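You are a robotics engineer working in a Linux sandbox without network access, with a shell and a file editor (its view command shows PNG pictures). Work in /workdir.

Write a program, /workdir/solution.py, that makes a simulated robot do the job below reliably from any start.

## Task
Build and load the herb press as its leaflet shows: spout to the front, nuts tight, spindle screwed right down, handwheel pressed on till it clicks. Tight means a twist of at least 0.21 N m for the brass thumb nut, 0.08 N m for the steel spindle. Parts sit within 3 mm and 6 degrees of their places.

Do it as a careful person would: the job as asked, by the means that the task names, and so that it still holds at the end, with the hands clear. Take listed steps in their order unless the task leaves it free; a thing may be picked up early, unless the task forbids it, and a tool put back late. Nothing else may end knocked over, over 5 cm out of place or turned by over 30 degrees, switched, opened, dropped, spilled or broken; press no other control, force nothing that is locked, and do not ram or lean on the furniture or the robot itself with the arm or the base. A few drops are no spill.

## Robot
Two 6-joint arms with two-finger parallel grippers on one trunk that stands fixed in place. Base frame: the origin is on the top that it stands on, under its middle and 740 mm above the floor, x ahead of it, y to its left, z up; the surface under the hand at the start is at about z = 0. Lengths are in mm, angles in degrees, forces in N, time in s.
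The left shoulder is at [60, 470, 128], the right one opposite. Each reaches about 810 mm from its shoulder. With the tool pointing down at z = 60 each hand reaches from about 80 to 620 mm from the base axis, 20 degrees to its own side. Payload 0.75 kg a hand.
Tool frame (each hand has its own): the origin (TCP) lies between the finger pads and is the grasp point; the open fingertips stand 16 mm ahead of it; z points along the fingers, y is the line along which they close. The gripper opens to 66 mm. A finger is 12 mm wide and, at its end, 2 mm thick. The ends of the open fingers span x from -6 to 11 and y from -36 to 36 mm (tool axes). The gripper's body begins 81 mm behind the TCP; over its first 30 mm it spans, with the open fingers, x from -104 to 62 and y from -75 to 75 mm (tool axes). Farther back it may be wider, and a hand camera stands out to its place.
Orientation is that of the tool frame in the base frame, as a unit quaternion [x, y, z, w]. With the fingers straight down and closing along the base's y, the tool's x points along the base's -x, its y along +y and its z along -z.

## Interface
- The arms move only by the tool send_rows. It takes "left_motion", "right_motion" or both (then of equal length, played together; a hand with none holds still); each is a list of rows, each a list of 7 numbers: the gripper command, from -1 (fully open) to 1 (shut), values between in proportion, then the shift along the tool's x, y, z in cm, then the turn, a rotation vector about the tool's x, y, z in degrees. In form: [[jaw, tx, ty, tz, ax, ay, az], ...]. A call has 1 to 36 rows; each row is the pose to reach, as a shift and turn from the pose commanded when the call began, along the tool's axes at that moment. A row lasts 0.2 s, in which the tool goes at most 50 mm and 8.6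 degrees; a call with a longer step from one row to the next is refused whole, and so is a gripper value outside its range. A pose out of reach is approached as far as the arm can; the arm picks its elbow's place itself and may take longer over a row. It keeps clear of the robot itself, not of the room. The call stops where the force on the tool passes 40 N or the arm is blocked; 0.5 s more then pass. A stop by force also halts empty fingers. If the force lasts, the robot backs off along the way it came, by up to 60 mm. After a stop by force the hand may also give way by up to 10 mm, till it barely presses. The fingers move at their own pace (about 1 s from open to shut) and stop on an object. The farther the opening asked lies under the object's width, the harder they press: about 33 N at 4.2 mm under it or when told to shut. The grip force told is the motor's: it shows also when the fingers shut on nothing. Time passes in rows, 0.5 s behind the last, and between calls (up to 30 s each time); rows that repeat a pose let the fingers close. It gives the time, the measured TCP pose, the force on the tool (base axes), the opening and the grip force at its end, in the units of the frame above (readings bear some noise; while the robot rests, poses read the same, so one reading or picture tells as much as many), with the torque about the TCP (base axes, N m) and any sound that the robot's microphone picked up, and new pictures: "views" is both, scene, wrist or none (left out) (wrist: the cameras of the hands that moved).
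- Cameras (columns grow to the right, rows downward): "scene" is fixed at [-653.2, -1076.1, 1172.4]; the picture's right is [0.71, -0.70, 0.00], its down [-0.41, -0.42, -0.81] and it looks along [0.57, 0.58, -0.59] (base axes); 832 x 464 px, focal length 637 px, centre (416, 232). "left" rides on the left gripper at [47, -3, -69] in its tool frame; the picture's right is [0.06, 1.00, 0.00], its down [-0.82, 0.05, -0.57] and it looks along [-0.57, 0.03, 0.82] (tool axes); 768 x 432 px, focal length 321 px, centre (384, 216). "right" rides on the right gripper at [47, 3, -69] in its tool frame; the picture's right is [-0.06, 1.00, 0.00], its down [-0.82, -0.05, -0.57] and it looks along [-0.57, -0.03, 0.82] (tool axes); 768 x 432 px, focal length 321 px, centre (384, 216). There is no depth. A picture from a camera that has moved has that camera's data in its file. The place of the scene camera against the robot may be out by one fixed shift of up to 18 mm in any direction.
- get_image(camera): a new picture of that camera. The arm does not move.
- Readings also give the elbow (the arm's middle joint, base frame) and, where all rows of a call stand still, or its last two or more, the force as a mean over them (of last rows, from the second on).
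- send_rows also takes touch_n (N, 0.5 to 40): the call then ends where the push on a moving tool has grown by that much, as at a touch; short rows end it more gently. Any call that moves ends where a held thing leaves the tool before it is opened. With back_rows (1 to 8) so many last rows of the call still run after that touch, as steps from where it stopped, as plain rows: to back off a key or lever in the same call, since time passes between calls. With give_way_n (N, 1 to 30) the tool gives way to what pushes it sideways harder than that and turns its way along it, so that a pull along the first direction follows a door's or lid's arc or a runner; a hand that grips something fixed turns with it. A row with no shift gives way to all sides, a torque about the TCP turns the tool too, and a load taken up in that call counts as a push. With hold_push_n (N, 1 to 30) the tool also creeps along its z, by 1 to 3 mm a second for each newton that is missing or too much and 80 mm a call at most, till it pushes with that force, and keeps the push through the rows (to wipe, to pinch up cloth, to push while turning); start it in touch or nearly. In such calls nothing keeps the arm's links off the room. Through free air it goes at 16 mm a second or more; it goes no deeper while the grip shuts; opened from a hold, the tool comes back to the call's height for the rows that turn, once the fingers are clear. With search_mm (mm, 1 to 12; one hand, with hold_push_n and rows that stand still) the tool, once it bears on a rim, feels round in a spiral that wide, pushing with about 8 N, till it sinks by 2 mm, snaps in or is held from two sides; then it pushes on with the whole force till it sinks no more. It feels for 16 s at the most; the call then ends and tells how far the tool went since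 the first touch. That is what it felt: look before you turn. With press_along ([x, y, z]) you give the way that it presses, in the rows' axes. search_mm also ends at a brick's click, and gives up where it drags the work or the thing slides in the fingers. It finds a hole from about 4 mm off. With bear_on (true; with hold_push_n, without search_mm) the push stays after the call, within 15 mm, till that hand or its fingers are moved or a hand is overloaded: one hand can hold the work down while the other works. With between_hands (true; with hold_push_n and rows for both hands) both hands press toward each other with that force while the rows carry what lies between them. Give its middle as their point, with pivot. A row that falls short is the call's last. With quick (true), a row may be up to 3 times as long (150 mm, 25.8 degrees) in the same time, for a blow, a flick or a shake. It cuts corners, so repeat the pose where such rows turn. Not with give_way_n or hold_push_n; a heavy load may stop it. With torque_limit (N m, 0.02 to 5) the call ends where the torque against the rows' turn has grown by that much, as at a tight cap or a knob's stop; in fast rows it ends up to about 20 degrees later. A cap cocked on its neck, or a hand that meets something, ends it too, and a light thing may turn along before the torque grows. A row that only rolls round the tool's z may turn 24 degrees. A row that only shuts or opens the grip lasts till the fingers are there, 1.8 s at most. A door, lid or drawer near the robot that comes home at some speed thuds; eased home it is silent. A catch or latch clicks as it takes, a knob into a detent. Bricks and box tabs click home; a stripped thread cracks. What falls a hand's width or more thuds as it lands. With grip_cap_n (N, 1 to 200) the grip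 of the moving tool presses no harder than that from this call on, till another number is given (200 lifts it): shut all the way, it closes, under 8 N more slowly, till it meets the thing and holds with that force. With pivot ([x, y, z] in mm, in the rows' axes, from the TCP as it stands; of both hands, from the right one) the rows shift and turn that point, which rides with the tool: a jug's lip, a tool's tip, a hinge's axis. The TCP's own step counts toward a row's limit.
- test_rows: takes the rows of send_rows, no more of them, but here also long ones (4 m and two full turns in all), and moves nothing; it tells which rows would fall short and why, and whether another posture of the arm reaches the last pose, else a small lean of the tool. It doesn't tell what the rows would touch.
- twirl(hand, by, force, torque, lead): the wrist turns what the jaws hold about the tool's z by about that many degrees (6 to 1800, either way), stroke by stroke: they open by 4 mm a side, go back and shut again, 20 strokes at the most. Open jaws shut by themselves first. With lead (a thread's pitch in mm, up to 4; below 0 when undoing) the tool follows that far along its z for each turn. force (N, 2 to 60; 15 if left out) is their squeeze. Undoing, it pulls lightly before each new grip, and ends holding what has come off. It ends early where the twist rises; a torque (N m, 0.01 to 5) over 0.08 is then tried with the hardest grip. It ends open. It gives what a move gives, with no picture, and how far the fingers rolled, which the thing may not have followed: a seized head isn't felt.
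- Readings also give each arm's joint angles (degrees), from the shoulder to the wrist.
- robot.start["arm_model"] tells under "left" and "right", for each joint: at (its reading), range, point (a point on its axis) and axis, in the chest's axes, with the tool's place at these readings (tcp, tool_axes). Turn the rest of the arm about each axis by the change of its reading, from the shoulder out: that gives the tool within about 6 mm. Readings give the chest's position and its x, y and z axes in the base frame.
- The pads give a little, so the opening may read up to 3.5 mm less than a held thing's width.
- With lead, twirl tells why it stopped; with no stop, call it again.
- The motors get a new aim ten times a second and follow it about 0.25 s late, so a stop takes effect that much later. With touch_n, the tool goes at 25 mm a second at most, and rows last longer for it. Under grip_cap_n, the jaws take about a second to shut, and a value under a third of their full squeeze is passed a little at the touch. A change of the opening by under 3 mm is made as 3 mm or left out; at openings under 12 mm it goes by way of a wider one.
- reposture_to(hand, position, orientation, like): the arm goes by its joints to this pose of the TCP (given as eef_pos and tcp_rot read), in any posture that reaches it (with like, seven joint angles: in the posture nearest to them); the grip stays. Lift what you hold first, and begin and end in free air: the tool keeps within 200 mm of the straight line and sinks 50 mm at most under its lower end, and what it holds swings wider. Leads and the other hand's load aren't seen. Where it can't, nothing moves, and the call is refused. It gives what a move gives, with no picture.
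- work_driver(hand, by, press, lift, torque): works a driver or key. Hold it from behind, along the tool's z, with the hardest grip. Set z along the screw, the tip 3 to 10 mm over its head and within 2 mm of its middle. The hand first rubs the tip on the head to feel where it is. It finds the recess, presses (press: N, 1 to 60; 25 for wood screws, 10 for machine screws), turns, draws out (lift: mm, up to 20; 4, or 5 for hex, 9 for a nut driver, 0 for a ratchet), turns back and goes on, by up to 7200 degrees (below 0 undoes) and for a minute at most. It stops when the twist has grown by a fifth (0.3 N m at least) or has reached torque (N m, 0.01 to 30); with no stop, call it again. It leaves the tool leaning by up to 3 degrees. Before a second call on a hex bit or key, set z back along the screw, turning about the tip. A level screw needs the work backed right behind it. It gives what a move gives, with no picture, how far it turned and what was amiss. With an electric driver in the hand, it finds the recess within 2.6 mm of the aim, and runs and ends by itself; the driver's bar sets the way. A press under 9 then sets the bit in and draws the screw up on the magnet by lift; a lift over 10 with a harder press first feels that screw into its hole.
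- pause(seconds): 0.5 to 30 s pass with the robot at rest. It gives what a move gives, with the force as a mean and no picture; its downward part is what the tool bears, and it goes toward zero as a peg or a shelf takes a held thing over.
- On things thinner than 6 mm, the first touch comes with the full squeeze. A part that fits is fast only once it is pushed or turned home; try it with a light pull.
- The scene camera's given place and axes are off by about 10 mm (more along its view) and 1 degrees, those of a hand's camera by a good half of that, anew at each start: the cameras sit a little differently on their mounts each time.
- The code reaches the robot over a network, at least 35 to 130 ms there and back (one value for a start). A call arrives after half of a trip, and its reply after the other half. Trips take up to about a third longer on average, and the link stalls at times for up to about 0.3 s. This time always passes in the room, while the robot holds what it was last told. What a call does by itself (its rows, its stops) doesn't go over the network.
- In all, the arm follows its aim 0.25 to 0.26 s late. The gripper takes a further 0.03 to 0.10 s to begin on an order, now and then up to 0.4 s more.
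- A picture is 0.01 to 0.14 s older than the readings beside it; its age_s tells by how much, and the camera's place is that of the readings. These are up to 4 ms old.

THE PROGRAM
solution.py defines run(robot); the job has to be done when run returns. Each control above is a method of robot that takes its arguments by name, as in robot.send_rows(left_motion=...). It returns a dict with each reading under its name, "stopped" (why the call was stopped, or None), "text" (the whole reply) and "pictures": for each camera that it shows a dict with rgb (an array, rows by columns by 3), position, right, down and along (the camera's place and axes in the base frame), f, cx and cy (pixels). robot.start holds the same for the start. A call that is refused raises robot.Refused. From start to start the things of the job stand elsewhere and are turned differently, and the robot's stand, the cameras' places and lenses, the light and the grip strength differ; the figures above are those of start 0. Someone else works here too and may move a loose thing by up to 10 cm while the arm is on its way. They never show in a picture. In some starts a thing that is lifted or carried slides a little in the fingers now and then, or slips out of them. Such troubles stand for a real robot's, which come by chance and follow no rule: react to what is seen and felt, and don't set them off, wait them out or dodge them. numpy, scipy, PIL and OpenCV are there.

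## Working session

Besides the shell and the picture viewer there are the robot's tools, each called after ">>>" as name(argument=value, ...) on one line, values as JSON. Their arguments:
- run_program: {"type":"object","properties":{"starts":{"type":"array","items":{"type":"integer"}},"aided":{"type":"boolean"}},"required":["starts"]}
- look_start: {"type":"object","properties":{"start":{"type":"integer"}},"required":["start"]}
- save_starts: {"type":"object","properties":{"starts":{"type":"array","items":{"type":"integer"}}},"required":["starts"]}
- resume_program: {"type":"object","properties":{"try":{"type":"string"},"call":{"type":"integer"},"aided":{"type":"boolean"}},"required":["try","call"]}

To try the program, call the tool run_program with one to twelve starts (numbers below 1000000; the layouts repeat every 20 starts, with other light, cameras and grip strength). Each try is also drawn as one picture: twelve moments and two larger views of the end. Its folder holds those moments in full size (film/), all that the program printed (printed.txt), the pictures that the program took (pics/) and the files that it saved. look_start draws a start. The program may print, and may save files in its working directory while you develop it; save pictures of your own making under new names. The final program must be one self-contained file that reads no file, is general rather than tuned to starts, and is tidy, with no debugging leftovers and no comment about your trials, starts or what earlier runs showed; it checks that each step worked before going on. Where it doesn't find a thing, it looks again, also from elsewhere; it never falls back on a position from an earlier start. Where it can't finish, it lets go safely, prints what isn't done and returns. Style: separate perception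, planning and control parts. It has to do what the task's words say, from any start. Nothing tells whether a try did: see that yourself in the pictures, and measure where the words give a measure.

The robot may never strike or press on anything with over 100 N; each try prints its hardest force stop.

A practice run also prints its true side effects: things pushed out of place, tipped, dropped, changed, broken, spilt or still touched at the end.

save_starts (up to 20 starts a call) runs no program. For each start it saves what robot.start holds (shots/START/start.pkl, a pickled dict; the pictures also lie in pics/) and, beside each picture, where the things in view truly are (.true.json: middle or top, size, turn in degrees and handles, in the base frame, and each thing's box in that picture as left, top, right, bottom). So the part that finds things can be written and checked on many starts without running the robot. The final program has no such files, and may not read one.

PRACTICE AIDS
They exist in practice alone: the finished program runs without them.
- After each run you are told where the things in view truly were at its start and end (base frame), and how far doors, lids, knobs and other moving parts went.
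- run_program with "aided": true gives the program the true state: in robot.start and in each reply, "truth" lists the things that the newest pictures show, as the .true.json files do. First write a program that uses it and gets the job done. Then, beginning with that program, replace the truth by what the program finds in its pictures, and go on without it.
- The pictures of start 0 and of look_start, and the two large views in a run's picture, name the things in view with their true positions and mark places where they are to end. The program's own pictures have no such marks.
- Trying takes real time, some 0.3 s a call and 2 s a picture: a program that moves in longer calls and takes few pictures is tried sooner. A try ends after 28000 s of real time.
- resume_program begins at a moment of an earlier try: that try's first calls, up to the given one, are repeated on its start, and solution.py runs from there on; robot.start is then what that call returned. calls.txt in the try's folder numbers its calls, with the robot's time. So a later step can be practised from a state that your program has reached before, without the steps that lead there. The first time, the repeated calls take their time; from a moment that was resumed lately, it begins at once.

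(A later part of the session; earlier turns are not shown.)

```bash
cd /workdir; cat src/c3_finding.py src/c4_scene.py
```

```text
# ======================================================================================
# Perception: finding the press, the parts and the bare table
# ======================================================================================

TABLE_LOW, TABLE_HIGH = np.array([0.0, -600.0]), np.array([760.0, 600.0])


def level_grid(low, high, step, z):
    xs, ys = (np.arange(a, b, step) for a, b in zip(low, high))
    return np.stack(np.broadcast_arrays(xs[:, None], ys[None, :], float(z)), axis=-1)


def likeness(tones, ranges):
    """How well colours match these ranges, from 0 to 1."""
    low, high = np.transpose(ranges)
    excess = np.maximum(np.maximum(low - tones, tones - high), 0) / [0.045, 0.055, 0.12]
    return np.exp(-0.5 * (excess ** 2).sum(axis=-1))


def edge_field(image):
    """The edges of an image as complex numbers: strength from 0 to 1, at twice their angle."""
    slope = cv2.Sobel(image, -1, 1, 0) + 1j * cv2.Sobel(image, -1, 0, 1)
    doubled = (slope ** 2).reshape(*image.shape[:2], -1).sum(axis=2)
    return doubled / (np.abs(doubled) + 0.35)


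def level_maps(shots, points, ranges):
    """Lays the shots onto a level grid; gives their mean likeness to a colour, and their mean edges."""
    colour, edges, count = (np.zeros(points.shape[:2], kind) for kind in (float, complex, float))
    for shot in shots:
        seen = shot.sees(points)
        if seen.any():
            window = ndimage.find_objects(seen.astype(int))[0]
            tones = shot.tones(points[window])
            weight = ndimage.binary_erosion(seen[window]) * 1e5 / ((points[window] - shot.eye) ** 2).sum(axis=2)
            colour[window] += weight * likeness(tones, ranges)
            edges[window] += weight * edge_field(tones * [2, 2, 1])
            count[window] += weight
    return colour / np.maximum(count, 0.3), edges / np.maximum(count, 0.3)


def correlate(image, kernel):
    return cv2.filter2D(image.astype(np.float32), -1, kernel.astype(np.float32), borderType=cv2.BORDER_CONSTANT)


def learn_wood(camera, shots):
    """Takes the commonest colour on the table's plane as that of its wood."""
    camera.wood = np.zeros(3)
    points = level_grid((100, -400), (500, 400), 10, 0).reshape(-1, 3)
    tones = np.vstack([shot.tones(points[shot.sees(points)]) for shot in shots])
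    for _ in range(3):
        camera.wood = np.median(tones, axis=0)
        tones = tones[np.linalg.norm((tones - camera.wood) * [1, 1, 0.3], axis=1) < 0.2]


def blue_plate(shots):
    """The rough pose of the base, from where the shots show most blue; None if there is too little."""
    points = level_grid(TABLE_LOW, TABLE_HIGH, 4, PLATE_TOP)
    blue = level_maps(shots, points, DEEP_BLUE)[0]
    plate, found = np.pad(np.ones((29, 47)), ((14, 14), (5, 5))) / (29 * 47), []
    for yaw in range(-40, 41, 5):
        share = correlate(blue, ndimage.rotate(plate, yaw, reshape=False, order=1))
        cell = np.unravel_index(share.argmax(), share.shape)
        found.append((share[cell] - 0.002 * abs(yaw), frame(points[cell] * [1, 1, 0], rot_z(yaw * DEG))))
    share, pose = max(found, key=lambda item: item[0])
    return pose if share > 0.45 else None


def base_bodies(pose):
    return [Body(shape, pose) for shape in BASE_SHAPES]


def sight_base(shot, base, blockers=()):
    """Teaches a hand where it is from the base in its picture; tells whether the base was seen."""
    calibration, tcp = shot.camera.calibration, shot.tool[:3, 3]
    width = 9 if len(calibration.sightings) < 3 else 4
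    fit = fit_bodies(shot, base_bodies(base), tcp, 2 * shot.doubt(tcp), blockers, width, tries=4)
    if fit.score < (0.42 if fit.count >= 70 else 0.55) or fit.count < 35:
        return False
    calibration.add(shot.q, inverse(fit.motion) @ shot.tool, fit.information)
    shot.update()
    return True


def calibrate(camera, shots, rough, base):
    """Calibrates a hand from its shots of the base, which it has seen at about the rough pose."""
    shots = sorted(shots, key=lambda shot: -len(outline(shot, base_bodies(rough))))
    fits = [fit_bodies(shot, base_bodies(rough), rough[:3, 3], spread(9, 3), width=9, tries=4) for shot in shots[:3]]
    fit, first = max(zip(fits, shots), key=lambda pair: pair[0].score * pair[0].count ** 0.25)
    if fit.score < 0.38:
        return False
    camera.calibration.add(first.q, base @ inverse(fit.motion @ rough) @ first.tool, np.linalg.inv(spread(0.5, 0.2)))
    for shot in shots:
        shot.update()
        sight_base(shot, base)
    return len(camera.calibration.sightings) > 2


@functools.lru_cache(maxsize=None)
def stencils(kind, tilt, step):
    """For each way that a part may face: its yaw and the kernels that match its patch, surround and rim from above."""
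    found, fine = [], 3
    for yaw in np.arange(0, 1 if kind.round and plumb(rot_y(tilt)) else 360, 7.5) * DEG:
        body = Body(kind.shape, frame(rotation=rot_z(yaw) @ rot_y(tilt)))
        half = int(np.abs(body.cloud[:, :2]).max() / step) + 6
        reach = (half + (fine - 1) / (2 * fine)) * step
        cells = level_grid((-reach, -reach), (reach + 0.1, reach + 0.1), step / fine, 0)
        covered = body.crossed(1e5 * UP, cells.reshape(-1, 3) - 1e5 * UP, 2.0).reshape(cells.shape[:2])
        inside = cv2.resize(ndimage.binary_fill_holes(covered) * 1.0, (2 * half + 1,) * 2, interpolation=cv2.INTER_AREA)
        around = ndimage.binary_dilation(inside > 0, iterations=3) & (inside == 0)
        rim = edge_field(0.2 * inside)
        found.append((yaw, inside / inside.sum(), around / around.sum(), rim / np.abs(rim).sum()))
    return found


def proposals(shots, kind, rest, low, high, count, step=2.5):
    """Poses, resting as given, at which the shots show a patch of the kind's colour and outline."""
    tilt = round(tilt_of(rest), 3)
    points = level_grid(low, high, step, carry(rest, (0, 0, kind.face if tilt < 0.1 else kind.height / 2))[2])
    colour, edges = level_maps(shots, points, kind.tone_at(rest))
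    best, yaws = np.zeros((2, *colour.shape))
    for yaw, patch, around, rim in stencils(kind, tilt, step):
        match = np.maximum(correlate(edges.real, rim.real) + correlate(edges.imag, rim.imag), 0)
        score = match * (correlate(colour, patch) + 0.12) * (1 - 0.9 * correlate(colour, around)) ** 2
        best, yaws = np.maximum(score, best), np.where(score > best, yaw, yaws)
    peaks = np.argwhere((best == ndimage.maximum_filter(best, 9)) & (best > max(0.015, 0.3 * best.max())))
    peaks = sorted(map(tuple, peaks), key=lambda cell: -best[cell])[:count]
    return [frame(points[cell] * [1, 1, 0], rot_z(yaws[cell])) @ rest for cell in peaks]


def face_likeness(shot, thing, blockers=()):
    """How well the colour where the thing shows matches its kind; None if too little of it is in view."""
    cloud, upright = thing.kind.shape.cloud, tilt_of(thing.pose) < 0.3
    points = cloud[cloud[:, 2] > thing.kind.face - 10] if upright else cloud
    points = carry(thing.pose, points * [0.85, 0.85, 1])
    points = points[shot.sees(points, blockers)]
    return likeness(shot.tones(points), thing.kind.tone_at(thing.pose)).mean() if len(points) > 8 else None


def bare_around(shot, thing, blockers):
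    """How much of what a shot shows around a thing is wood, as it is around a loose part."""
    outward = (carry(thing.pose, thing.kind.shape.corners) - thing.middle) * [1, 1, 0]
    points = thing.middle * [1, 1, 0] + outward + 14 * unit(outward)
    tones = shot.tones(points[shot.sees(points, [*blockers, thing.body])])
    return np.max([likeness(tones, wood) for wood in (WOOD, SHADED_WOOD, DARK_WOOD)], axis=0).mean() if len(tones) else 1


def best_shots(shots, thing, blockers):
    """The few shots that show most of a thing, best first."""
    shown = [(len(outline(shot, [thing.body], blockers)) / np.linalg.norm(thing.middle - shot.eye) ** 0.5, k)
             for k, shot in enumerate(shots) if shot.within(shot.project(thing.middle)[0], -40)]
    return [shots[k] for size, k in sorted(shown, reverse=True)[:3] if size > 0.5 * max(shown)[0]]


def confirm(shots, thing, blockers):
    """Fits a proposed thing in the shots that show it best; gives a score and the thing."""
    kind, pose = thing.kind, thing.pose
    plain = kind.round and plumb(pose)
    scores, twists = [], []
    for shot in best_shots(shots, thing, blockers):
        cov = spread((2.5, 2.5, 1.2), (0.3, 0.3, 0.1 if plain else 6)) + shot.doubt(thing.middle)
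        fit = fit_bodies(shot, [thing.body], thing.middle, cov, blockers, 4, 2, size_doubt=0.01)
        colour = face_likeness(shot, Thing(kind, fit.motion @ pose), blockers)
        if fit.count > 20 and colour is not None:
            doubts = 0.3 + 1.4 * colour, 0.5 + 0.7 * bare_around(shot, thing, blockers), fit.seen / 0.3
            scores.append(fit.balanced * np.minimum(doubts, 1).prod())
            twists.append(twist_between(pose, fit.motion @ pose))
    if not scores:
        return 0.0, thing
    twist = np.average(twists, axis=0, weights=np.power(scores, 4) + 1e-9) * [1, 1, 0, 0, 0, not plain]
    return np.mean(scores), Thing(kind, displaced(pose, twist))


def triangulate(shots, thing, blockers):
    """Fits a thing that may lie on or against something, at any height and tilt, to one shot after the other."""
    thing, cov = Thing(thing.kind, thing.pose), spread((5, 5, 8), 9)
    for _ in range(2):
        for shot in best_shots(shots, thing, blockers):
            doubt = shot.doubt(thing.middle)
            fit = fit_bodies(shot, [thing.body], thing.middle, cov + doubt, blockers, 6, size_doubt=0.01)
            noise = np.linalg.inv(0.1 * fit.information + np.linalg.inv(spread(100, 90))) + doubt
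            cov = np.linalg.inv(np.linalg.inv(cov) + np.linalg.inv(noise))
            thing.pose = fit.motion @ thing.pose
    if thing.kind.round:
        thing.pose = thing.pose @ frame(rotation=rot_z(np.arctan2(thing.pose[2, 1], thing.pose[2, 0])))
    return thing


def matches(shots, kind, rests, known, count, low, high):
    """Places where a part may rest that leave room for the known bodies, as (score, thing), best first."""
    found = [confirm(shots, Thing(kind, pose), known)
             for rest in rests for pose in proposals(shots, kind, rest, low, high, count)
             if not any(body.distance(carry(pose, [(0, 0, kind.face - 2)]))[0] < 4 for body in known)]
    return sorted(found, key=lambda match: -match[0])


def find_laid_out(shots, kind, count, known):
    """So many parts of a kind that rest as they are laid out for the job; doubtful ones count as lost."""
    rests, chosen = [frame(kind.level * UP), *kind.tipped * (kind is SPINDLE)], []
    for score, thing in matches(shots, kind, rests, known, count + 4, TABLE_LOW, TABLE_HIGH):
        if all(np.linalg.norm(thing.middle - other.middle) > 1.6 * kind.radius for other in chosen):
            chosen.append(Thing(kind, thing.pose, lost=score < 0.34))
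    anywhere = frame((*(TABLE_LOW + TABLE_HIGH) / 2, 0))
    return (chosen + [Thing(kind, anywhere, lost=True) for _ in range(count)])[:count]


def guesses(shots, kind, known, centre, reach):
    """A few different ways in which a part may rest near a point; those that lie come both ways round."""
    found = []
    for _, thing in matches(shots, kind, kind.rests, known, 5, centre[:2] - reach, centre[:2] + reach):
        if len(found) < 7 and not any(np.linalg.norm(thing.middle - other.middle) < 25
                                      and abs(thing.pose[2, 2] - other.pose[2, 2]) < 0.01 for other in found):
            found.append(thing)
            if not plumb(thing.pose) and len(kind.twins) <= 24:
                found.append(Thing(kind, motion(np.r_[0, 0, 0, np.pi * UP], thing.middle) @ thing.pose))
    return found


def find_stray(shots, lost, known, table, centre, reach):
    """The score and the likeliest pose, however it rests, of a lost thing within reach of a point.

    The place is that of the best match; of the poses at that place, the one that explains most edges wins.
    A match counts for less where the thing was missed before, and on a leaflet, which shows such things too.
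    """
    kind, found = lost.kind, [(0.0, lost)]
    for thing in guesses(shots, kind, known, centre, reach):
        free = triangulate(shots, thing, known)
        shift = free.middle - thing.middle
        shift[2] = max(shift[2], -thing.body.bounds[0][2]) * (abs(shift[2]) > 4)
        for trust, option in ((1.0, Thing(kind, shifted(thing.pose, shift))), (0.92, free)):
            score, option = confirm(shots, option, known)
            trust *= 0.8 ** sum(np.linalg.norm(option.middle - miss) < 12 for miss in lost.misses[:-1])
            trust *= 0.5 if table.leaflet_at(option.middle) else 1
            if option.body.bounds[0][2] > -4:
                found.append((trust * score, option))
    score, best = max(found, key=lambda match: match[0])
    shots = best_shots(shots, best, known)
    rivals = [((share - 0.2) * sum(len(outline(shot, [thing.body], known)) for shot in shots), thing.pose)
              for share, thing in found if share >= 0.8 * score and np.linalg.norm(thing.middle - best.middle) < 20]
    return score, max(rivals, key=lambda rival: rival[0])[1]


class TableMap:
    """Where the table is bare, and how high whatever else stands on it may be."""

    STEP, CLUTTER_HEIGHT, BLOCK_HEIGHT, LEAFLET_HEIGHT, LEAFLET_SLOPE = 6.0, 85.0, 42.0, 280.0, 1.45

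    def __init__(self, shots, known):
        self.points = level_grid(TABLE_LOW, TABLE_HIGH, self.STEP, 0)
        bare, board, seen = np.zeros((3, *self.points.shape[:2]), bool)
        for shot in shots:
            visible = shot.sees(self.points, known)
            for cells, tone, z in ((bare, WOOD, 0), (board, DARK_WOOD, BOARD_TOP)):
                alike = ndimage.uniform_filter(likeness(shot.tones(self.points + z * UP), tone), 2) > 0.5
                cells |= ndimage.binary_opening(alike & visible, np.ones((3, 3)))
            seen |= visible
        beside = cKDTree(np.vstack([body.cloud[:, :2] for body in known])).query(self.points[..., :2])[0]
        board = ndimage.binary_dilation(ndimage.binary_closing(board, iterations=3)) & ~bare
        labels, _ = ndimage.label(ndimage.binary_closing(bare | (beside < 16)))
        clear = labels == np.bincount(labels[labels > 0]).argmax()
        self.room = ndimage.distance_transform_edt(clear & ~board) * self.STEP
        clutter = ndimage.binary_opening(~clear & seen)
        self.height = np.maximum(self.CLUTTER_HEIGHT * ndimage.binary_opening(clutter & ~board),
                                 board * np.where(beside < 36, BOARD_TOP, self.BLOCK_HEIGHT))
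        self.leaflets = self._find_leaflets(clutter, level_maps(shots, self.points, STEEL)[0])
        run = (np.cumsum(self.leaflets, axis=0)[self.leaflets] + 1) * self.STEP
        self.height[self.leaflets] = np.minimum(self.LEAFLET_SLOPE * run, self.LEAFLET_HEIGHT)
        self.cloud = self._outer_points()

    def _find_leaflets(self, clutter, pale):
        """The large, pale patches of clutter: leaflets that lean away from the robot."""
        labels, count = ndimage.label(clutter)
        found = [label for label in range(1, count + 1)
                 if (labels == label).any(axis=1).sum() * self.STEP > 130 and pale[labels == label].mean() > 0.3]
        return ndimage.binary_dilation(np.isin(labels, found))

    def _outer_points(self):
        height = self.height[::2, ::2]
        lowest = ndimage.minimum_filter(height, 3)
        return np.array([(x, y, z) for (x, y, _), low, high in
                         zip(self.points[::2, ::2][height > 0], lowest[height > 0], height[height > 0])
                         for z in np.arange(high, low - 1e-3, -14)]).reshape(-1, 3)

    def _cell(self, point):
        cell = np.round((point[:2] - TABLE_LOW) / self.STEP).astype(int)
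        return tuple(np.clip(cell, 0, np.array(self.room.shape) - 1))

    def room_at(self, point):
        """The distance from a point to the nearest place that isn't plain table."""
        return self.room[self._cell(point)]

    def leaflet_at(self, point):
        return self.leaflets[self._cell(point)] and self.height[self._cell(point)] > 35
# ======================================================================================
# Perception: keeping track of the scene
# ======================================================================================

class Trouble(Exception):
    """A step did not work."""


class Lost(Trouble):
    """A thing is not where it was believed to be."""

    def __init__(self, thing, why):
        super().__init__(f"the {thing.kind.name} {why}")
        thing.lost = True
        thing.misses.append(thing.middle)


class Scene:
    """All that is known of the table: the base, the parts and the rest."""

    def __init__(self, base):
        self.base = base
        self.things, self.fitted = [], []
        self.table = None

    def bodies(self, without=None):
        return base_bodies(self.base) + [thing.body for thing in self.things if thing is not without and not thing.lost]

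    def blockers(self, shot, point, without=None):
        """The known bodies that are near enough to the line of sight to hide what is around a point."""
        line = np.linspace(shot.eye, point, 12)
        return [body for body in self.bodies(without) if body.distance(line).min() < 130]

    def loose(self, kind):
        return [thing for thing in self.things if thing.kind is kind and thing not in self.fitted]

    def in_press(self, kind):
        return [thing for thing in self.fitted if thing.kind is kind][-1]

    def sight(self, shot):
        """Lets a hand take its bearings from the base, if its shot shows enough of it."""
        around = [thing.body for thing in self.things
                  if not thing.lost and np.linalg.norm(thing.middle - self.base[:3, 3]) < 330]
        return sight_base(shot, self.base, around)

    def locate(self, shot, thing, shift, turn):
        """Fits a thing that may be off by so many mm and degrees; gives its pose, or None if it isn't there."""
        blockers = self.blockers(shot, thing.middle, thing)
        cov = spread(shift, np.multiply(turn, 1 if thing.kind.tilt_shows else (0.2, 0.2, 1))) + shot.doubt(thing.middle)
        fit = fit_bodies(shot, [thing.body], thing.middle, cov, blockers, width=6, size_doubt=0.01)
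        seen = Thing(thing.kind, fit.motion @ thing.pose)
        colour = face_likeness(shot, seen, blockers)
        enough = 0.33 if colour is None else np.interp(colour, (0, 0.35), (0.37, 0.24))
        return seen.pose if fit.score > enough and fit.count > 25 else None

    def shows_inside(self, shot, thing):
        """Whether a shot into the cylinder shows this thing's colour uppermost."""
        points = Tube(16, thing.kind.face, thing.kind.face + 0.1).surface(3) + thing.pose[:3, 3]
        points = points[shot.sees(points, self.blockers(shot, thing.middle, thing))]
        if len(points) < 25:
            return False
        tones = shot.tones(points)
        hues = {kind: likeness(tones, (*kind.tone[:2], (-9, 9))).mean() for kind in (SIEVE, BAG, DIVIDER)}
        return max(hues, key=hues.get) is thing.kind


class Hold:
    """A thing in a hand; grip is its pose in the tool frame."""

    FIRM, SLID = spread((0.8, 0.3, 0.7), (0.5, 1.2, 1.5)), spread((3, 0.4, 4), (0.7, 5, 2))

    def __init__(self, thing, grasp, tool):
        self.thing, self.grasp, self.origin = thing, grasp, thing.pose
        planned = inverse(grasp.pose)
        pinch = carry(planned, grasp.pinch)
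        actual = inverse(tool) @ thing.pose
        twist = np.r_[carry(actual, grasp.pinch) - pinch, twist_between(planned, actual)[3:]]
        self.grip = motion(twist * [1, 0, 1, 0, 1, 0], pinch) @ planned

    @property
    def foot(self):
        """The middle of the thing's underside, in the tool frame."""
        return self.grip[:3, 3]

    def tool_for(self, pose):
        return pose @ inverse(self.grip)

    def _fits(self, shot):
        """The fits of the thing to a shot, if it sits as expected and if it has slid."""
        pose = shot.tool @ self.grip
        axes = linalg.block_diag(*[shot.tool[:3, :3]] * 2) * np.repeat([1, 1 if self.thing.kind.tilt_shows else 0.05], 3)
        pinch = carry(pose, self.grasp.pinch)
        spin = 2 * DEG * np.r_[np.cross(pose[:3, 2], pinch - pose[:3, 3]), pose[:3, 2]] * (not self.thing.kind.round)
        return [fit_bodies(shot, [Body(self.thing.kind.shape, pose)], pinch,
                           axes @ cov @ axes.T + np.outer(spin, spin), width=width, size_doubt=0.006)
                for cov, width in ((self.FIRM, 2.5), (self.SLID, 9))]

    def measure(self, shot):
        """Sees how the thing sits between the fingers; tells whether it could be made out."""
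        firm, slid = self._fits(shot)
        fit = slid if slid.score > firm.score + 0.08 else firm
        if fit.score > 0.25:
            self.grip = inverse(shot.tool) @ fit.motion @ shot.tool @ self.grip
        self.thing.pose = shot.tool @ self.grip
        return fit.score > 0.25

    def seems_to_have_slid(self, shot):
        firm, slid = self._fits(shot)
        return slid.score > 1.35 * firm.score


def first_scene(sweeps):
    """Makes sense of the first shots, which are given as (camera, its shots) for each hand."""
    roughs = []
    for camera, shots in sweeps:
        camera.learn_mount(shots[:5])
        for shot in shots:
            shot.update()
        learn_wood(camera, shots)
        roughs.append(blue_plate(shots))
    found = [pose for pose in roughs if pose is not None]
    if not found:
        raise Trouble("the base of the press was not found")
    base = displaced(found[0], twist_between(found[0], found[-1]) / 2)
    for (camera, shots), rough in zip(sweeps, roughs):
        if not calibrate(camera, shots, base if rough is None else rough, base):
            raise Trouble(f"the {camera.side} hand can't make out the base of the press")
    shift = -np.mean([camera.calibration.values[10:13] for camera, _ in sweeps], axis=0) * [1, 1, 0]
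    scene, every = Scene(shifted(base, shift)), []
    for camera, shots in sweeps:
        camera.calibration.move_world(shift)
        every += shots
    for shot in every:
        shot.update()
    for kind, count in Counter(KIT).items():
        scene.things += find_laid_out(every, kind, count, scene.bodies())
    scene.table = TableMap(every, scene.bodies())
    return scene
```

```bash
cd /workdir; cat src/d_planning.py src/e_control.py
```

```text
# ======================================================================================
# Planning: which hand takes a part, how, and along which way
# ======================================================================================

def shortfall(value, wanted):
    return max(1 - value / wanted, 0) ** 2


class Obstacles:
    """Points on all that a hand must keep clear of, except one thing."""

    WIDE, NARROW = 13.0, 7.0

    def __init__(self, scene, without=None):
        self.bodies = scene.bodies(without)
        self.known = np.vstack([body.cloud for body in self.bodies + ROBOT_BODIES])
        self.guessed = scene.table.cloud

    @staticmethod
    def _clearance(body, cloud):
        low, high = body.bounds
        near = cloud[(cloud[:, 2] > low[2] - 30) & (cloud[:, 1] > low[1] - 30) & (cloud[:, 1] < high[1] + 30)]
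        near = near[(near[:, 0] > low[0] - 30) & (near[:, 0] < high[0] + 30)]
        return min(body.distance(near).min(), 30) if len(near) else 30

    def _finger_cost(self, tool, gap):
        fingers = Body(finger_shape(round(gap)), tool)
        clear = self._clearance(fingers, self.known)
        if -0.3 < clear < 7:
            ends = carry(tool, finger_ends(round(gap)))
            clear = min(clear, *(body.distance(ends).min() for body in self.bodies))
        if clear < -0.3 or fingers.bounds[0][2] < 0.5:
            return np.inf
        return 2 * shortfall(clear, 7) + shortfall(self._clearance(fingers, self.guessed), 9)

    def cost(self, tool, width):
        """How cramped a hand is that opens around something this wide, and how far it had best open.

        The cost is infinite where the hand would touch something.
        """
        palm, wide = Body(PALM, tool), min(width + self.WIDE, FULL_GAP)
        clear = min(self._clearance(palm, self.known), palm.bounds[0][2])
        if clear < 4:
            return np.inf, wide
        cost, gap = self._finger_cost(tool, wide), wide
        if cost > 0.6 and width + self.NARROW < wide:
            cost, gap = min((cost, gap), (self._finger_cost(tool, width + self.NARROW) + 0.6, width + self.NARROW))
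        return cost + 3 * shortfall(clear, 25) + shortfall(self._clearance(palm, self.guessed), 20), gap

    def clearance(self, tool, gap, hold=None):
        """The least distance from a hand, with what it holds, to anything."""
        bodies = [Body(finger_shape(round(gap)), tool), Body(PALM, tool)]
        bodies += [Body(hold.thing.kind.shape, tool @ hold.grip)] if hold else []
        return min(min(self._clearance(body, self.known), self._clearance(body, self.guessed) + 6,
                       body.bounds[0][2]) for body in bodies)

    def room(self, tool):
        """The least distance from an empty hand to anything, however far it opens."""
        return min(self.clearance(tool, gap) for gap in (0, FULL_GAP / 2, FULL_GAP))


@dataclass
class Move:
    """One carry: an arm takes a thing by a grasp to a goal, which is a stopover unless it is final."""
    arm: object
    grasp: Grasp
    goal: np.ndarray
    final: bool = True


class Planner:
    """Chooses grasps, stopovers and routes; it counts how often an arm has failed to get hold of a thing by a grasp."""

    STOPOVER_COST, FAILURE_COST, MARGIN = 3.0, 1.5, 20.0

    def __init__(self, scene, arms):
        self.scene, self.arms = scene, arms
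        self.failures = Counter()

    @staticmethod
    def posture_cost(arm, tool, rise, least_slack):
        """How awkward a pose of the tool, and the pose so much above it, are for an arm."""
        if tool[2, 2] > -0.45:
            return np.inf
        slack = min(arm.calibration.slack(shifted(tool, z * UP)) for z in (0, rise))
        if slack < least_slack:
            return np.inf
        q, off_plumb = arm.calibration.rough_joints(tool), np.pi - tilt_of(tool)
        return (1.5 * shortfall(slack, 14) + 0.25 * (q[5] / np.pi) ** 2 + 0.3 * (q[3] / np.pi) ** 2
                + 0.5 * (off_plumb / (25 * DEG)) ** 2 + 80 * tool[2, 1] ** 2)

    def best_twin(self, arm, kind, pose, tool_in_part, width, obstacles, rise, least_slack=-5):
        """Of the poses that are the same to a part as this one, the handiest: (cost, pose)."""
        options = [(self.posture_cost(arm, pose @ twin @ tool_in_part, rise, least_slack), pose @ twin)
                   for twin in kind.twins]
        best = np.inf, None
        for cost, option in sorted(options, key=lambda item: item[0]):
            if cost >= best[0]:
                break
            cost += obstacles.cost(option @ tool_in_part, width)[0]
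            if cost < best[0]:
                best = cost, option
        return best

    def _costs(self, kind, pose, obstacles, rise, choices):
        """The cost of each (arm, grasp) for a part at this pose, where it is possible."""
        costs = {}
        for arm, k in choices:
            grasp = kind.grasps[k]
            costs[arm, k], _ = self.best_twin(arm, kind, pose, grasp.pose, grasp.width, obstacles, rise, 0)
        return {choice: cost for choice, cost in costs.items() if cost < np.inf}

    def _choices(self, kind, most_lean=np.pi):
        return [(arm, k) for arm in self.arms for k, grasp in enumerate(kind.grasps) if abs(grasp.lean) <= most_lean]

    def _picks(self, thing, obstacles, most_lean=np.pi):
        """The cost of each (arm, grasp) by which a thing can be taken where it is."""
        costs = self._costs(thing.kind, thing.pose, obstacles, 15, self._choices(thing.kind, most_lean))
        return {(arm, k): cost + self.FAILURE_COST * self.failures[thing, arm, thing.kind.grasps[k]]
                for (arm, k), cost in costs.items()}

    def regrasp(self, thing, most_lean):
        """The handiest way to take hold of a thing where it is."""
        costs = self._picks(thing, Obstacles(self.scene, thing), most_lean)
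        if not costs:
            raise Trouble(f"no hand reaches the {thing.kind.name}")
        arm, k = min(costs, key=lambda choice: costs[choice] + abs(thing.kind.grasps[choice[1]].lean) / (2 * DEG))
        return Move(arm, thing.kind.grasps[k], thing.pose)

    def carry(self, thing, goal, rise):
        """The next move that brings a thing toward its goal, and the cost of the whole way."""
        kind, obstacles = thing.kind, Obstacles(self.scene, thing)
        picks = self._picks(thing, obstacles)
        places = self._costs(kind, goal, obstacles, rise, self._choices(kind))
        options = [(picks[arm, k] + cost, Move(arm, kind.grasps[k], goal))
                   for (arm, k), cost in places.items() if (arm, k) in picks]
        direct = min([cost for cost, _ in options], default=np.inf)
        if picks and places and direct > min(picks.values()) + min(places.values()) + self.STOPOVER_COST + 0.5:
            options += self._stopovers(thing, obstacles, picks, places)
        if not options:
            raise Trouble(f"no way was found to bring the {kind.name} to its place")
        return min(options, key=lambda option: option[0])

    def _stopovers(self, thing, obstacles, picks, places):
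        """Ways by a spot on the table where the part is put down and taken anew."""
        kind = thing.kind
        picks, places = ({choice: costs[choice] for choice in sorted(costs, key=costs.get)[:30]}
                         for costs in (picks, places))
        turns = [frame(rotation=rot_z(yaw * DEG)) for yaw in range(0, 360, 45)]
        rests = [] if kind is SPINDLE else turns[:1] if kind.round else turns
        if tilt_of(thing.pose) > 0.5 or kind is SPINDLE:
            rests += [turn @ rest for turn in turns for rest in kind.tipped]
        options = []
        for spot in self._free_spots(kind, obstacles, *(min(costs, key=costs.get)[0] for costs in (picks, places))):
            for pose in (shifted(rest, spot - carry(rest, (0, 0, kind.height / 2)) * [1, 1, 0]) for rest in rests):
                down, up = (self._costs(kind, pose, obstacles, 15, costs) for costs in (picks, places))
                if down and up:
                    arm, k = min(down, key=lambda choice: down[choice] + picks[choice])
                    cost = down[arm, k] + picks[arm, k] + min(up[choice] + places[choice] for choice in up)
                    options.append((cost + self.STOPOVER_COST, Move(arm, kind.grasps[k], pose, final=False)))
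        return options

    def _free_spots(self, kind, obstacles, *arms, count=5):
        """A few spots of bare table, apart from each other, that are near to these arms."""
        spots = level_grid((110, -380), (520, 380), 15, 0).reshape(-1, 3)
        room = np.minimum(cKDTree(obstacles.known[:, :2]).query(spots[:, :2])[0],
                          [self.scene.table.room_at(spot) for spot in spots]) - kind.span
        reach = np.max([np.linalg.norm((spots - arm.linkage.shoulder)[:, :2], axis=1) for arm in arms], axis=0)
        cost = np.maximum(reach - 500, 0) / 40 + np.maximum(55 - room, 0) / 25 + np.abs(spots[:, 0] - 250) / 500
        chosen = []
        for spot in spots[room > 10][np.argsort(cost[room > 10])]:
            if len(chosen) < count and all(np.linalg.norm(spot - other) > 40 for other in chosen):
                chosen.append(spot)
        return chosen

    def viewpoint(self, arm, point, distance, slant, heading=None):
        """A handy pose from which a hand's camera sees a point from this far, this much off the vertical."""
        obstacles, options = Obstacles(self.scene), []
        ahead = np.arctan2(*(point - arm.linkage.shoulder)[1::-1])
        for turn, pitch in itertools.product(range(-120, 121, 30) if heading is None else [heading], range(-30, 41, 10)):
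            facing = rot_z(ahead + turn * DEG)
            eye = point + distance * facing @ [-np.sin(slant), 0, np.cos(slant)]
            axes = facing @ rot_y(-pitch * DEG) @ FINGERS_DOWN
            tool = arm.calibration.reachable(frame(eye - axes @ arm.camera.mount[:3, 3], axes))
            aside = carry(inverse(tool @ arm.camera.mount), point)
            aside = np.linalg.norm(aside[:2]) / max(aside[2], 1)
            cost = self.posture_cost(arm, tool, 0, -5) + 6 * aside ** 2 + 0.3 * np.linalg.norm(
                twist_between(arm.pose, tool)[3:])
            if cost < np.inf and aside < 0.45 and obstacles.room(tool) > 12:
                options.append((cost, tool))
        return min(options, key=lambda option: option[0])[1] if options else None

    def route(self, arm, tool, hold=None):
        """Postures that take an arm, clear of everything, to a pose of its tool."""
        obstacles = Obstacles(self.scene, hold.thing if hold else None)
        start, goal = arm.q, arm.calibration.posture(tool)
        best = -np.inf, None
        for back, inward, level in itertools.product((0, 45), (0, 90, -70), (0, 110, 150, 190, 230, 280)):
            way = self._climb(arm, start, back, level, inward) + self._climb(arm, goal, back, level, inward)[::-1]
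            margin, least = self._margin(arm, way, obstacles, hold)
            if margin >= 0:
                return way[1:]
            if least > 0 and margin > best[0]:
                best = margin, way[1:]
        if best[1] is None:
            raise Trouble(f"the {arm.side} arm finds no free way")
        return best[1]

    def _climb(self, arm, q, back, level, inward):
        """Postures from q so far back along the fingers, straight up to a level, and there in toward the shoulder."""
        poses = [arm.calibration.pose(q) @ frame(-distance * UP) for distance in stations(0, back, 45)]
        poses += [shifted(poses[-1], rise * UP) for rise in stations(0, max(level - poses[-1][2, 3], 0), 45)[1:]]
        if inward:
            poses.append(shifted(poses[-1], inward * unit((arm.linkage.shoulder - poses[-1][:3, 3]) * [1, 1, 0])))
        return [q] + [arm.calibration.posture(pose) for pose in poses[1:]]

    def _margin(self, arm, way, obstacles, hold):
        """By how much a way is clearer than it need be, and its least clearance; near its ends less is asked."""
        postures = [way[0]]
        for a, b in zip(way, way[1:]):
            postures += list(np.linspace(a, b, int(np.abs((b - a) * [5, 5, 5, 2, 2, 1]).max() / 0.17) + 2)[1:])
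        poses = np.array([arm.calibration.pose(q) for q in postures])
        gone = np.r_[0, np.cumsum(np.linalg.norm(np.diff(poses[:, :3, 3], axis=0), axis=1))]
        clear = np.array([obstacles.clearance(pose, arm.gap, hold) for pose in poses])
        wanted = np.minimum(np.minimum(clear[0] + 0.25 * gone, clear[-1] + 0.25 * (gone[-1] - gone)) - 4, self.MARGIN)
        return (clear - wanted).min(), clear.min() - min(clear[0], clear[-1], 2) + 2
# ======================================================================================
# Control: moving a soft arm with friction in its joints
# ======================================================================================

class Arm:
    """One arm. Poses given to it and told by it are true ones, in the frame of the table."""

    ROW_SHIFT, ROW_TURN, ROWS = 48.0, 8.3 * DEG, 20
    SHOULDER = np.eye(6)[1]
    STIFFNESS = np.array([5, 5, 6.5, 1, 1, 0.22]) * 1000 / DEG
    SHAKE = np.array([0.2, 0, 0.42, 0.3, 0.5, 0.35]) * DEG

    def __init__(self, robot, side):
        self.robot, self.side = robot, side
        start = robot.start
        self.linkage = Linkage(np.add(start["chest position"], start["arm_model"][side]["point"][1]))
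        self.camera = Camera(side, self.linkage)
        self.calibration = self.camera.calibration
        self.jaw, self.clicks = -1.0, 0
        self.lead_trim = {True: np.zeros(6), False: np.zeros(6)}
        self._read(start)
        self._guess_aim()

    # ---- readings

    def _read(self, reply):
        self.reply = reply
        angles = np.delete(reply[f"{self.side}_joint angles"], 2) * DEG
        q = angles * ([-1, 1, 1, -1, 1, -1] if self.side == "left" else 1)
        pose = frame(reply[f"{self.side}_eef_pos"], Rotation.from_quat(reply[f"{self.side}_tcp_rot"]).as_matrix())
        weights = np.r_[np.full(3, 1 / 0.08), np.full(3, 1 / (0.06 * DEG))]
        slope = np.vstack([self.linkage.jacobian(q) * weights[:, None], np.eye(6) / (0.035 * DEG)])
        miss = np.r_[twist_between(self.linkage.forward(q), pose) * weights, np.zeros(6)]
        self.q = q + np.linalg.lstsq(slope, miss, rcond=None)[0]
        self.gap = float(reply[f"{self.side}_finger_gap"])

    def _play(self, rows, **options):
        """Plays rows; tells whether they ran to their end."""
        try:
            self._read(self.robot.send_rows(**{f"{self.side}_motion": rows}, **options))
        except self.robot.Refused as refusal:
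            raise Trouble(f"a move was refused: {refusal}") from None
        self.steady = False
        self.clicks += "click" in self.heard or "snap" in self.heard
        return not self.reply["stopped"] and "short by" not in self.heard

    @property
    def pose(self):
        return self.calibration.pose(self.q)

    @property
    def heard(self):
        return self.reply["text"].lower()

    def look(self):
        return Shot(self.robot.get_image(camera=self.side)["pictures"][self.side], self.camera, self.q, self.gap)

    # ---- the motors' aim

    def _lead(self, q, rising):
        """How far the aim has to be ahead of a joint to keep it turning against weight and friction."""
        load = np.hypot(*(self.linkage.forward(q)[:2, 3] - self.linkage.shoulder[:2])) / 490
        sag = np.array([0, 1.15 * load, 0.45, 0, 0, 0])
        friction = np.array([0.11, 0.4 + 0.45 * load, 0.35, 0.14, 0.2, 0.15])
        trim = np.where(rising, self.lead_trim[True], self.lead_trim[False])
        return (np.where(rising, friction, -friction) - sag) * DEG + trim

    def _middle(self, q):
        """The aim at which the joints rest at q with no load on their friction."""
        return q + (self._lead(q, True) + self._lead(q, False)) / 2

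    def _trim(self, rising, short):
        """Learns from joints that fell short; in an outstretched arm, elbow and wrist scatter too much to tell."""
        trust = min(2 * np.sin((self.q[2] - Linkage.CRANK) / 2), 1) ** 2
        short = np.clip(short, -0.4 * DEG, 0.4 * DEG) * [1, 1, trust, 1, trust, 1]
        self.lead_trim[rising] = np.clip(self.lead_trim[rising] + short, -DEG, DEG)

    def _guess_aim(self):
        self.aim, self.aim_known, self.steady = self._middle(self.q), False, False

    def renew_aim(self):
        """After a call that ended early, gives the motors an aim that is known again."""
        if not self.aim_known:
            pose = self.linkage.forward(self.aim)
            try:
                self._read(self.robot.reposture_to(
                    hand=self.side, position=pose[:3, 3].tolist(),
                    orientation=Rotation.from_matrix(pose[:3, :3]).as_quat().tolist(),
                    like=self.reply[f"{self.side}_joint angles"]))
                self.aim_known = True
            except self.robot.Refused:
                pass

    def _steps(self, start, end, pace=1.0):
        """The postures from start to end that are a row's length apart."""
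        for count in itertools.count(1):
            path = np.linspace(start, end, count + 1)
            poses = [self.linkage.forward(q) for q in path]
            twists = np.array([twist_between(a, b) for a, b in zip(poses, poses[1:])])
            if (np.linalg.norm(twists[:, :3], axis=1).max() < pace * self.ROW_SHIFT
                    and np.linalg.norm(twists[:, 3:], axis=1).max() < pace * self.ROW_TURN
                    and np.abs(path[1] - path[0]).max() < 14 * DEG):
                return list(path[1:])

    def send(self, aims, **options):
        """Sends the motors along these aims; tells whether they were all played."""
        aims = [q for a, b in zip([self.aim, *aims], aims) for q in self._steps(a, b)]
        for first in range(0, len(aims), self.ROWS):
            origin, rows = inverse(self.linkage.forward(self.aim)), []
            for aim in aims[first:first + self.ROWS]:
                step = origin @ self.linkage.forward(aim)
                rows.append([self.jaw, *(step[:3, 3] / 10).tolist(), *(rot_log(step[:3, :3]) / DEG).tolist()])
            played, self.aim = self._play(rows, **options), aim
            astray = np.linalg.norm(twist_between(self.linkage.forward(aim), self.linkage.forward(self.q))[:3])
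            if not played or astray > 45 or np.abs(aim - self.q)[3::2].max() > 15 * DEG:
                self._guess_aim()
                return False
        return True

    def follow(self, path, learn=0.5, rest=1, **options):
        """Takes the joints through these readings, with the aim leading each by its friction."""
        aims, aim, last = [], self.aim, self.q
        moved, rising = np.zeros(6, bool), np.zeros(6, bool)
        for q in path:
            turning = np.abs(q - last) > 0.015 * DEG
            rising, moved = np.where(turning, q > last, rising), moved | turning
            aim, last = np.where(turning, q + self._lead(q, rising), aim), np.where(turning, q, last)
            aims.append(aim)
        if not self.send(aims + [aim] * rest, **options):
            return False
        for way in (True, False):
            self._trim(way, learn * (last - self.q) * (moved & (rising == way)))
        return True

    # ---- moves

    def swing(self, postures, pace=0.9):
        """Moves through free air, joint by joint, from posture to posture."""
        self.renew_aim()
        return self.follow([q for a, b in zip([self.q, *postures], postures) for q in self._steps(a, b, pace)], 0.3)

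    def glide(self, pose, step=20.0, learn=0.3, **options):
        """Moves the tool along a straight line."""
        start, twist = self.pose, twist_between(self.pose, pose)
        count = int(max(np.linalg.norm(twist[:3]) / step, np.linalg.norm(twist[3:]) / (5 * DEG))) + 1
        poses = [displaced(start, twist * (k + 1) / count) for k in range(count)]
        return self.follow([self.calibration.posture(p) for p in poses], learn, **options)

    def _nodded(self, q, point, z):
        """The posture q with the shoulder turned so that a point that rides with the tool is at a height."""
        for _ in range(2):
            here = carry(self.calibration.pose(q), point)
            q = q + self.SHOULDER * (z - here[2]) / self.linkage.jacobian(q, here)[2, 1]
        return q

    def height(self, point):
        return carry(self.pose, point)[2]

    def _near(self, pose, point, across, turn):
        """Whether the shoulder alone would bring the tool to a pose, within so many mm and degrees."""
        goal = carry(pose, point)
        there = self.calibration.pose(self._nodded(self.q, point, goal[2]))
        return (np.linalg.norm(carry(there, point) - goal) < across
                and np.linalg.norm(twist_between(there, pose)[3:]) < turn * DEG)

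    def align(self, pose, point, hover, across=0.5, turn=0.6, tries=7):
        """Hovers so that the shoulder alone can bring the tool down to a pose.

        A fading shake leaves the other joints in the middle of their friction, where they stay put on the
        way down. across bounds the error, in mm, of a point that rides with the tool, turn the tool's in degrees.
        """
        pose = self.calibration.reachable(pose, point)
        waiting = self._nodded(self.calibration.joints(pose), point, carry(pose, point)[2] + hover)
        if np.linalg.norm(twist_between(self.pose, self.calibration.pose(waiting))[:3]) > 4:
            self.glide(self.calibration.pose(waiting), step=8)
        for _ in range(tries):
            if (self.steady or across > 1) and self._near(pose, point, across, turn):
                return True
            if not -0.35 * DEG < self.q[1] - waiting[1] < 0.15 * DEG:
                self.follow([np.where(self.SHOULDER, waiting, self.q)], rest=0)
            middle = self._middle(np.where(self.SHOULDER, self.q, waiting))
            self.steady = self.send([middle + swing * self.SHAKE for swing in (-1.5, 1.2, -0.9, 0.65, -0.4, 0.2, 0)])
            for way in (True, False):
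                self._trim(way, 0.55 * (waiting - self.q) * (1 - self.SHOULDER))
        return self._near(pose, point, across, turn)

    def dip(self, point, z, within=0.5, press=5.0):
        """Lowers a point to a height by the shoulder alone; gives how far above it the point stays.

        The motor's aim goes no more than press mm beyond where the arm should come free.
        """
        start = self.height(point)
        if start > z + within:
            raised = np.clip(300 * (self.aim - self._middle(self.q))[2] - 1.5, 0, 6)
            drops = stations(0, max(start - z - 1.5 - raised, 0.3), 2.5)[1:]
            self.follow([self._nodded(self.q, point, start - drop) for drop in drops], learn=0)
        for _ in range(8):
            above = self.height(point) - z
            more = min(above, 2.0, press)
            if above <= within or more < 0.3 or self.thrust > 14:
                break
            press -= more
            self.send([self.aim + self._nodded(self.q, point, self.height(point) - more) - self.q])
        return self.height(point) - z

    def set_gap(self, gap, **options):
        """Opens or shuts the fingers while the arm stands still."""
        self.jaw = float(np.clip(1 - 2 * gap / FULL_GAP, -1, 1))
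        self.send([self.aim] * 2, **options)

    def roll(self, angle, pace, sink=0.0, **options):
        """Works the fingers, then turns the last joint to an angle, at so many degrees a row, while sinking.

        Tells whether the joint got there.
        """
        turn = angle - self.q[5]
        shares = np.linspace(0, 1, int(abs(turn) / (pace * DEG)) + 2)
        rows = [[self.jaw, 0, 0, share * sink / 10, 0, 0, share * turn / DEG] for share in shares]
        played = self._play(rows, **options)
        self.aim = self.linkage.solve(self.linkage.forward(self.aim) @ frame(sink * UP, rot_z(turn)))
        if not played:
            self._guess_aim()
        return played and abs(angle - self.q[5]) < 4 * DEG

    @property
    def twist(self):
        """The torque with which the hand turns what it holds."""
        return -np.dot(self.reply[f"{self.side}_moment"], self.pose[:3, 2])

    @property
    def thrust(self):
        """The force with which the hand presses down."""
        return self.reply[f"{self.side}_force"][2]

    def push(self, force):
        """Winds the motors' aim on so that the tool, which bears on something, presses down by so much harder."""
        self.send([self.aim - force * self.linkage.jacobian(self.q)[2] / self.STIFFNESS] * 2)
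```

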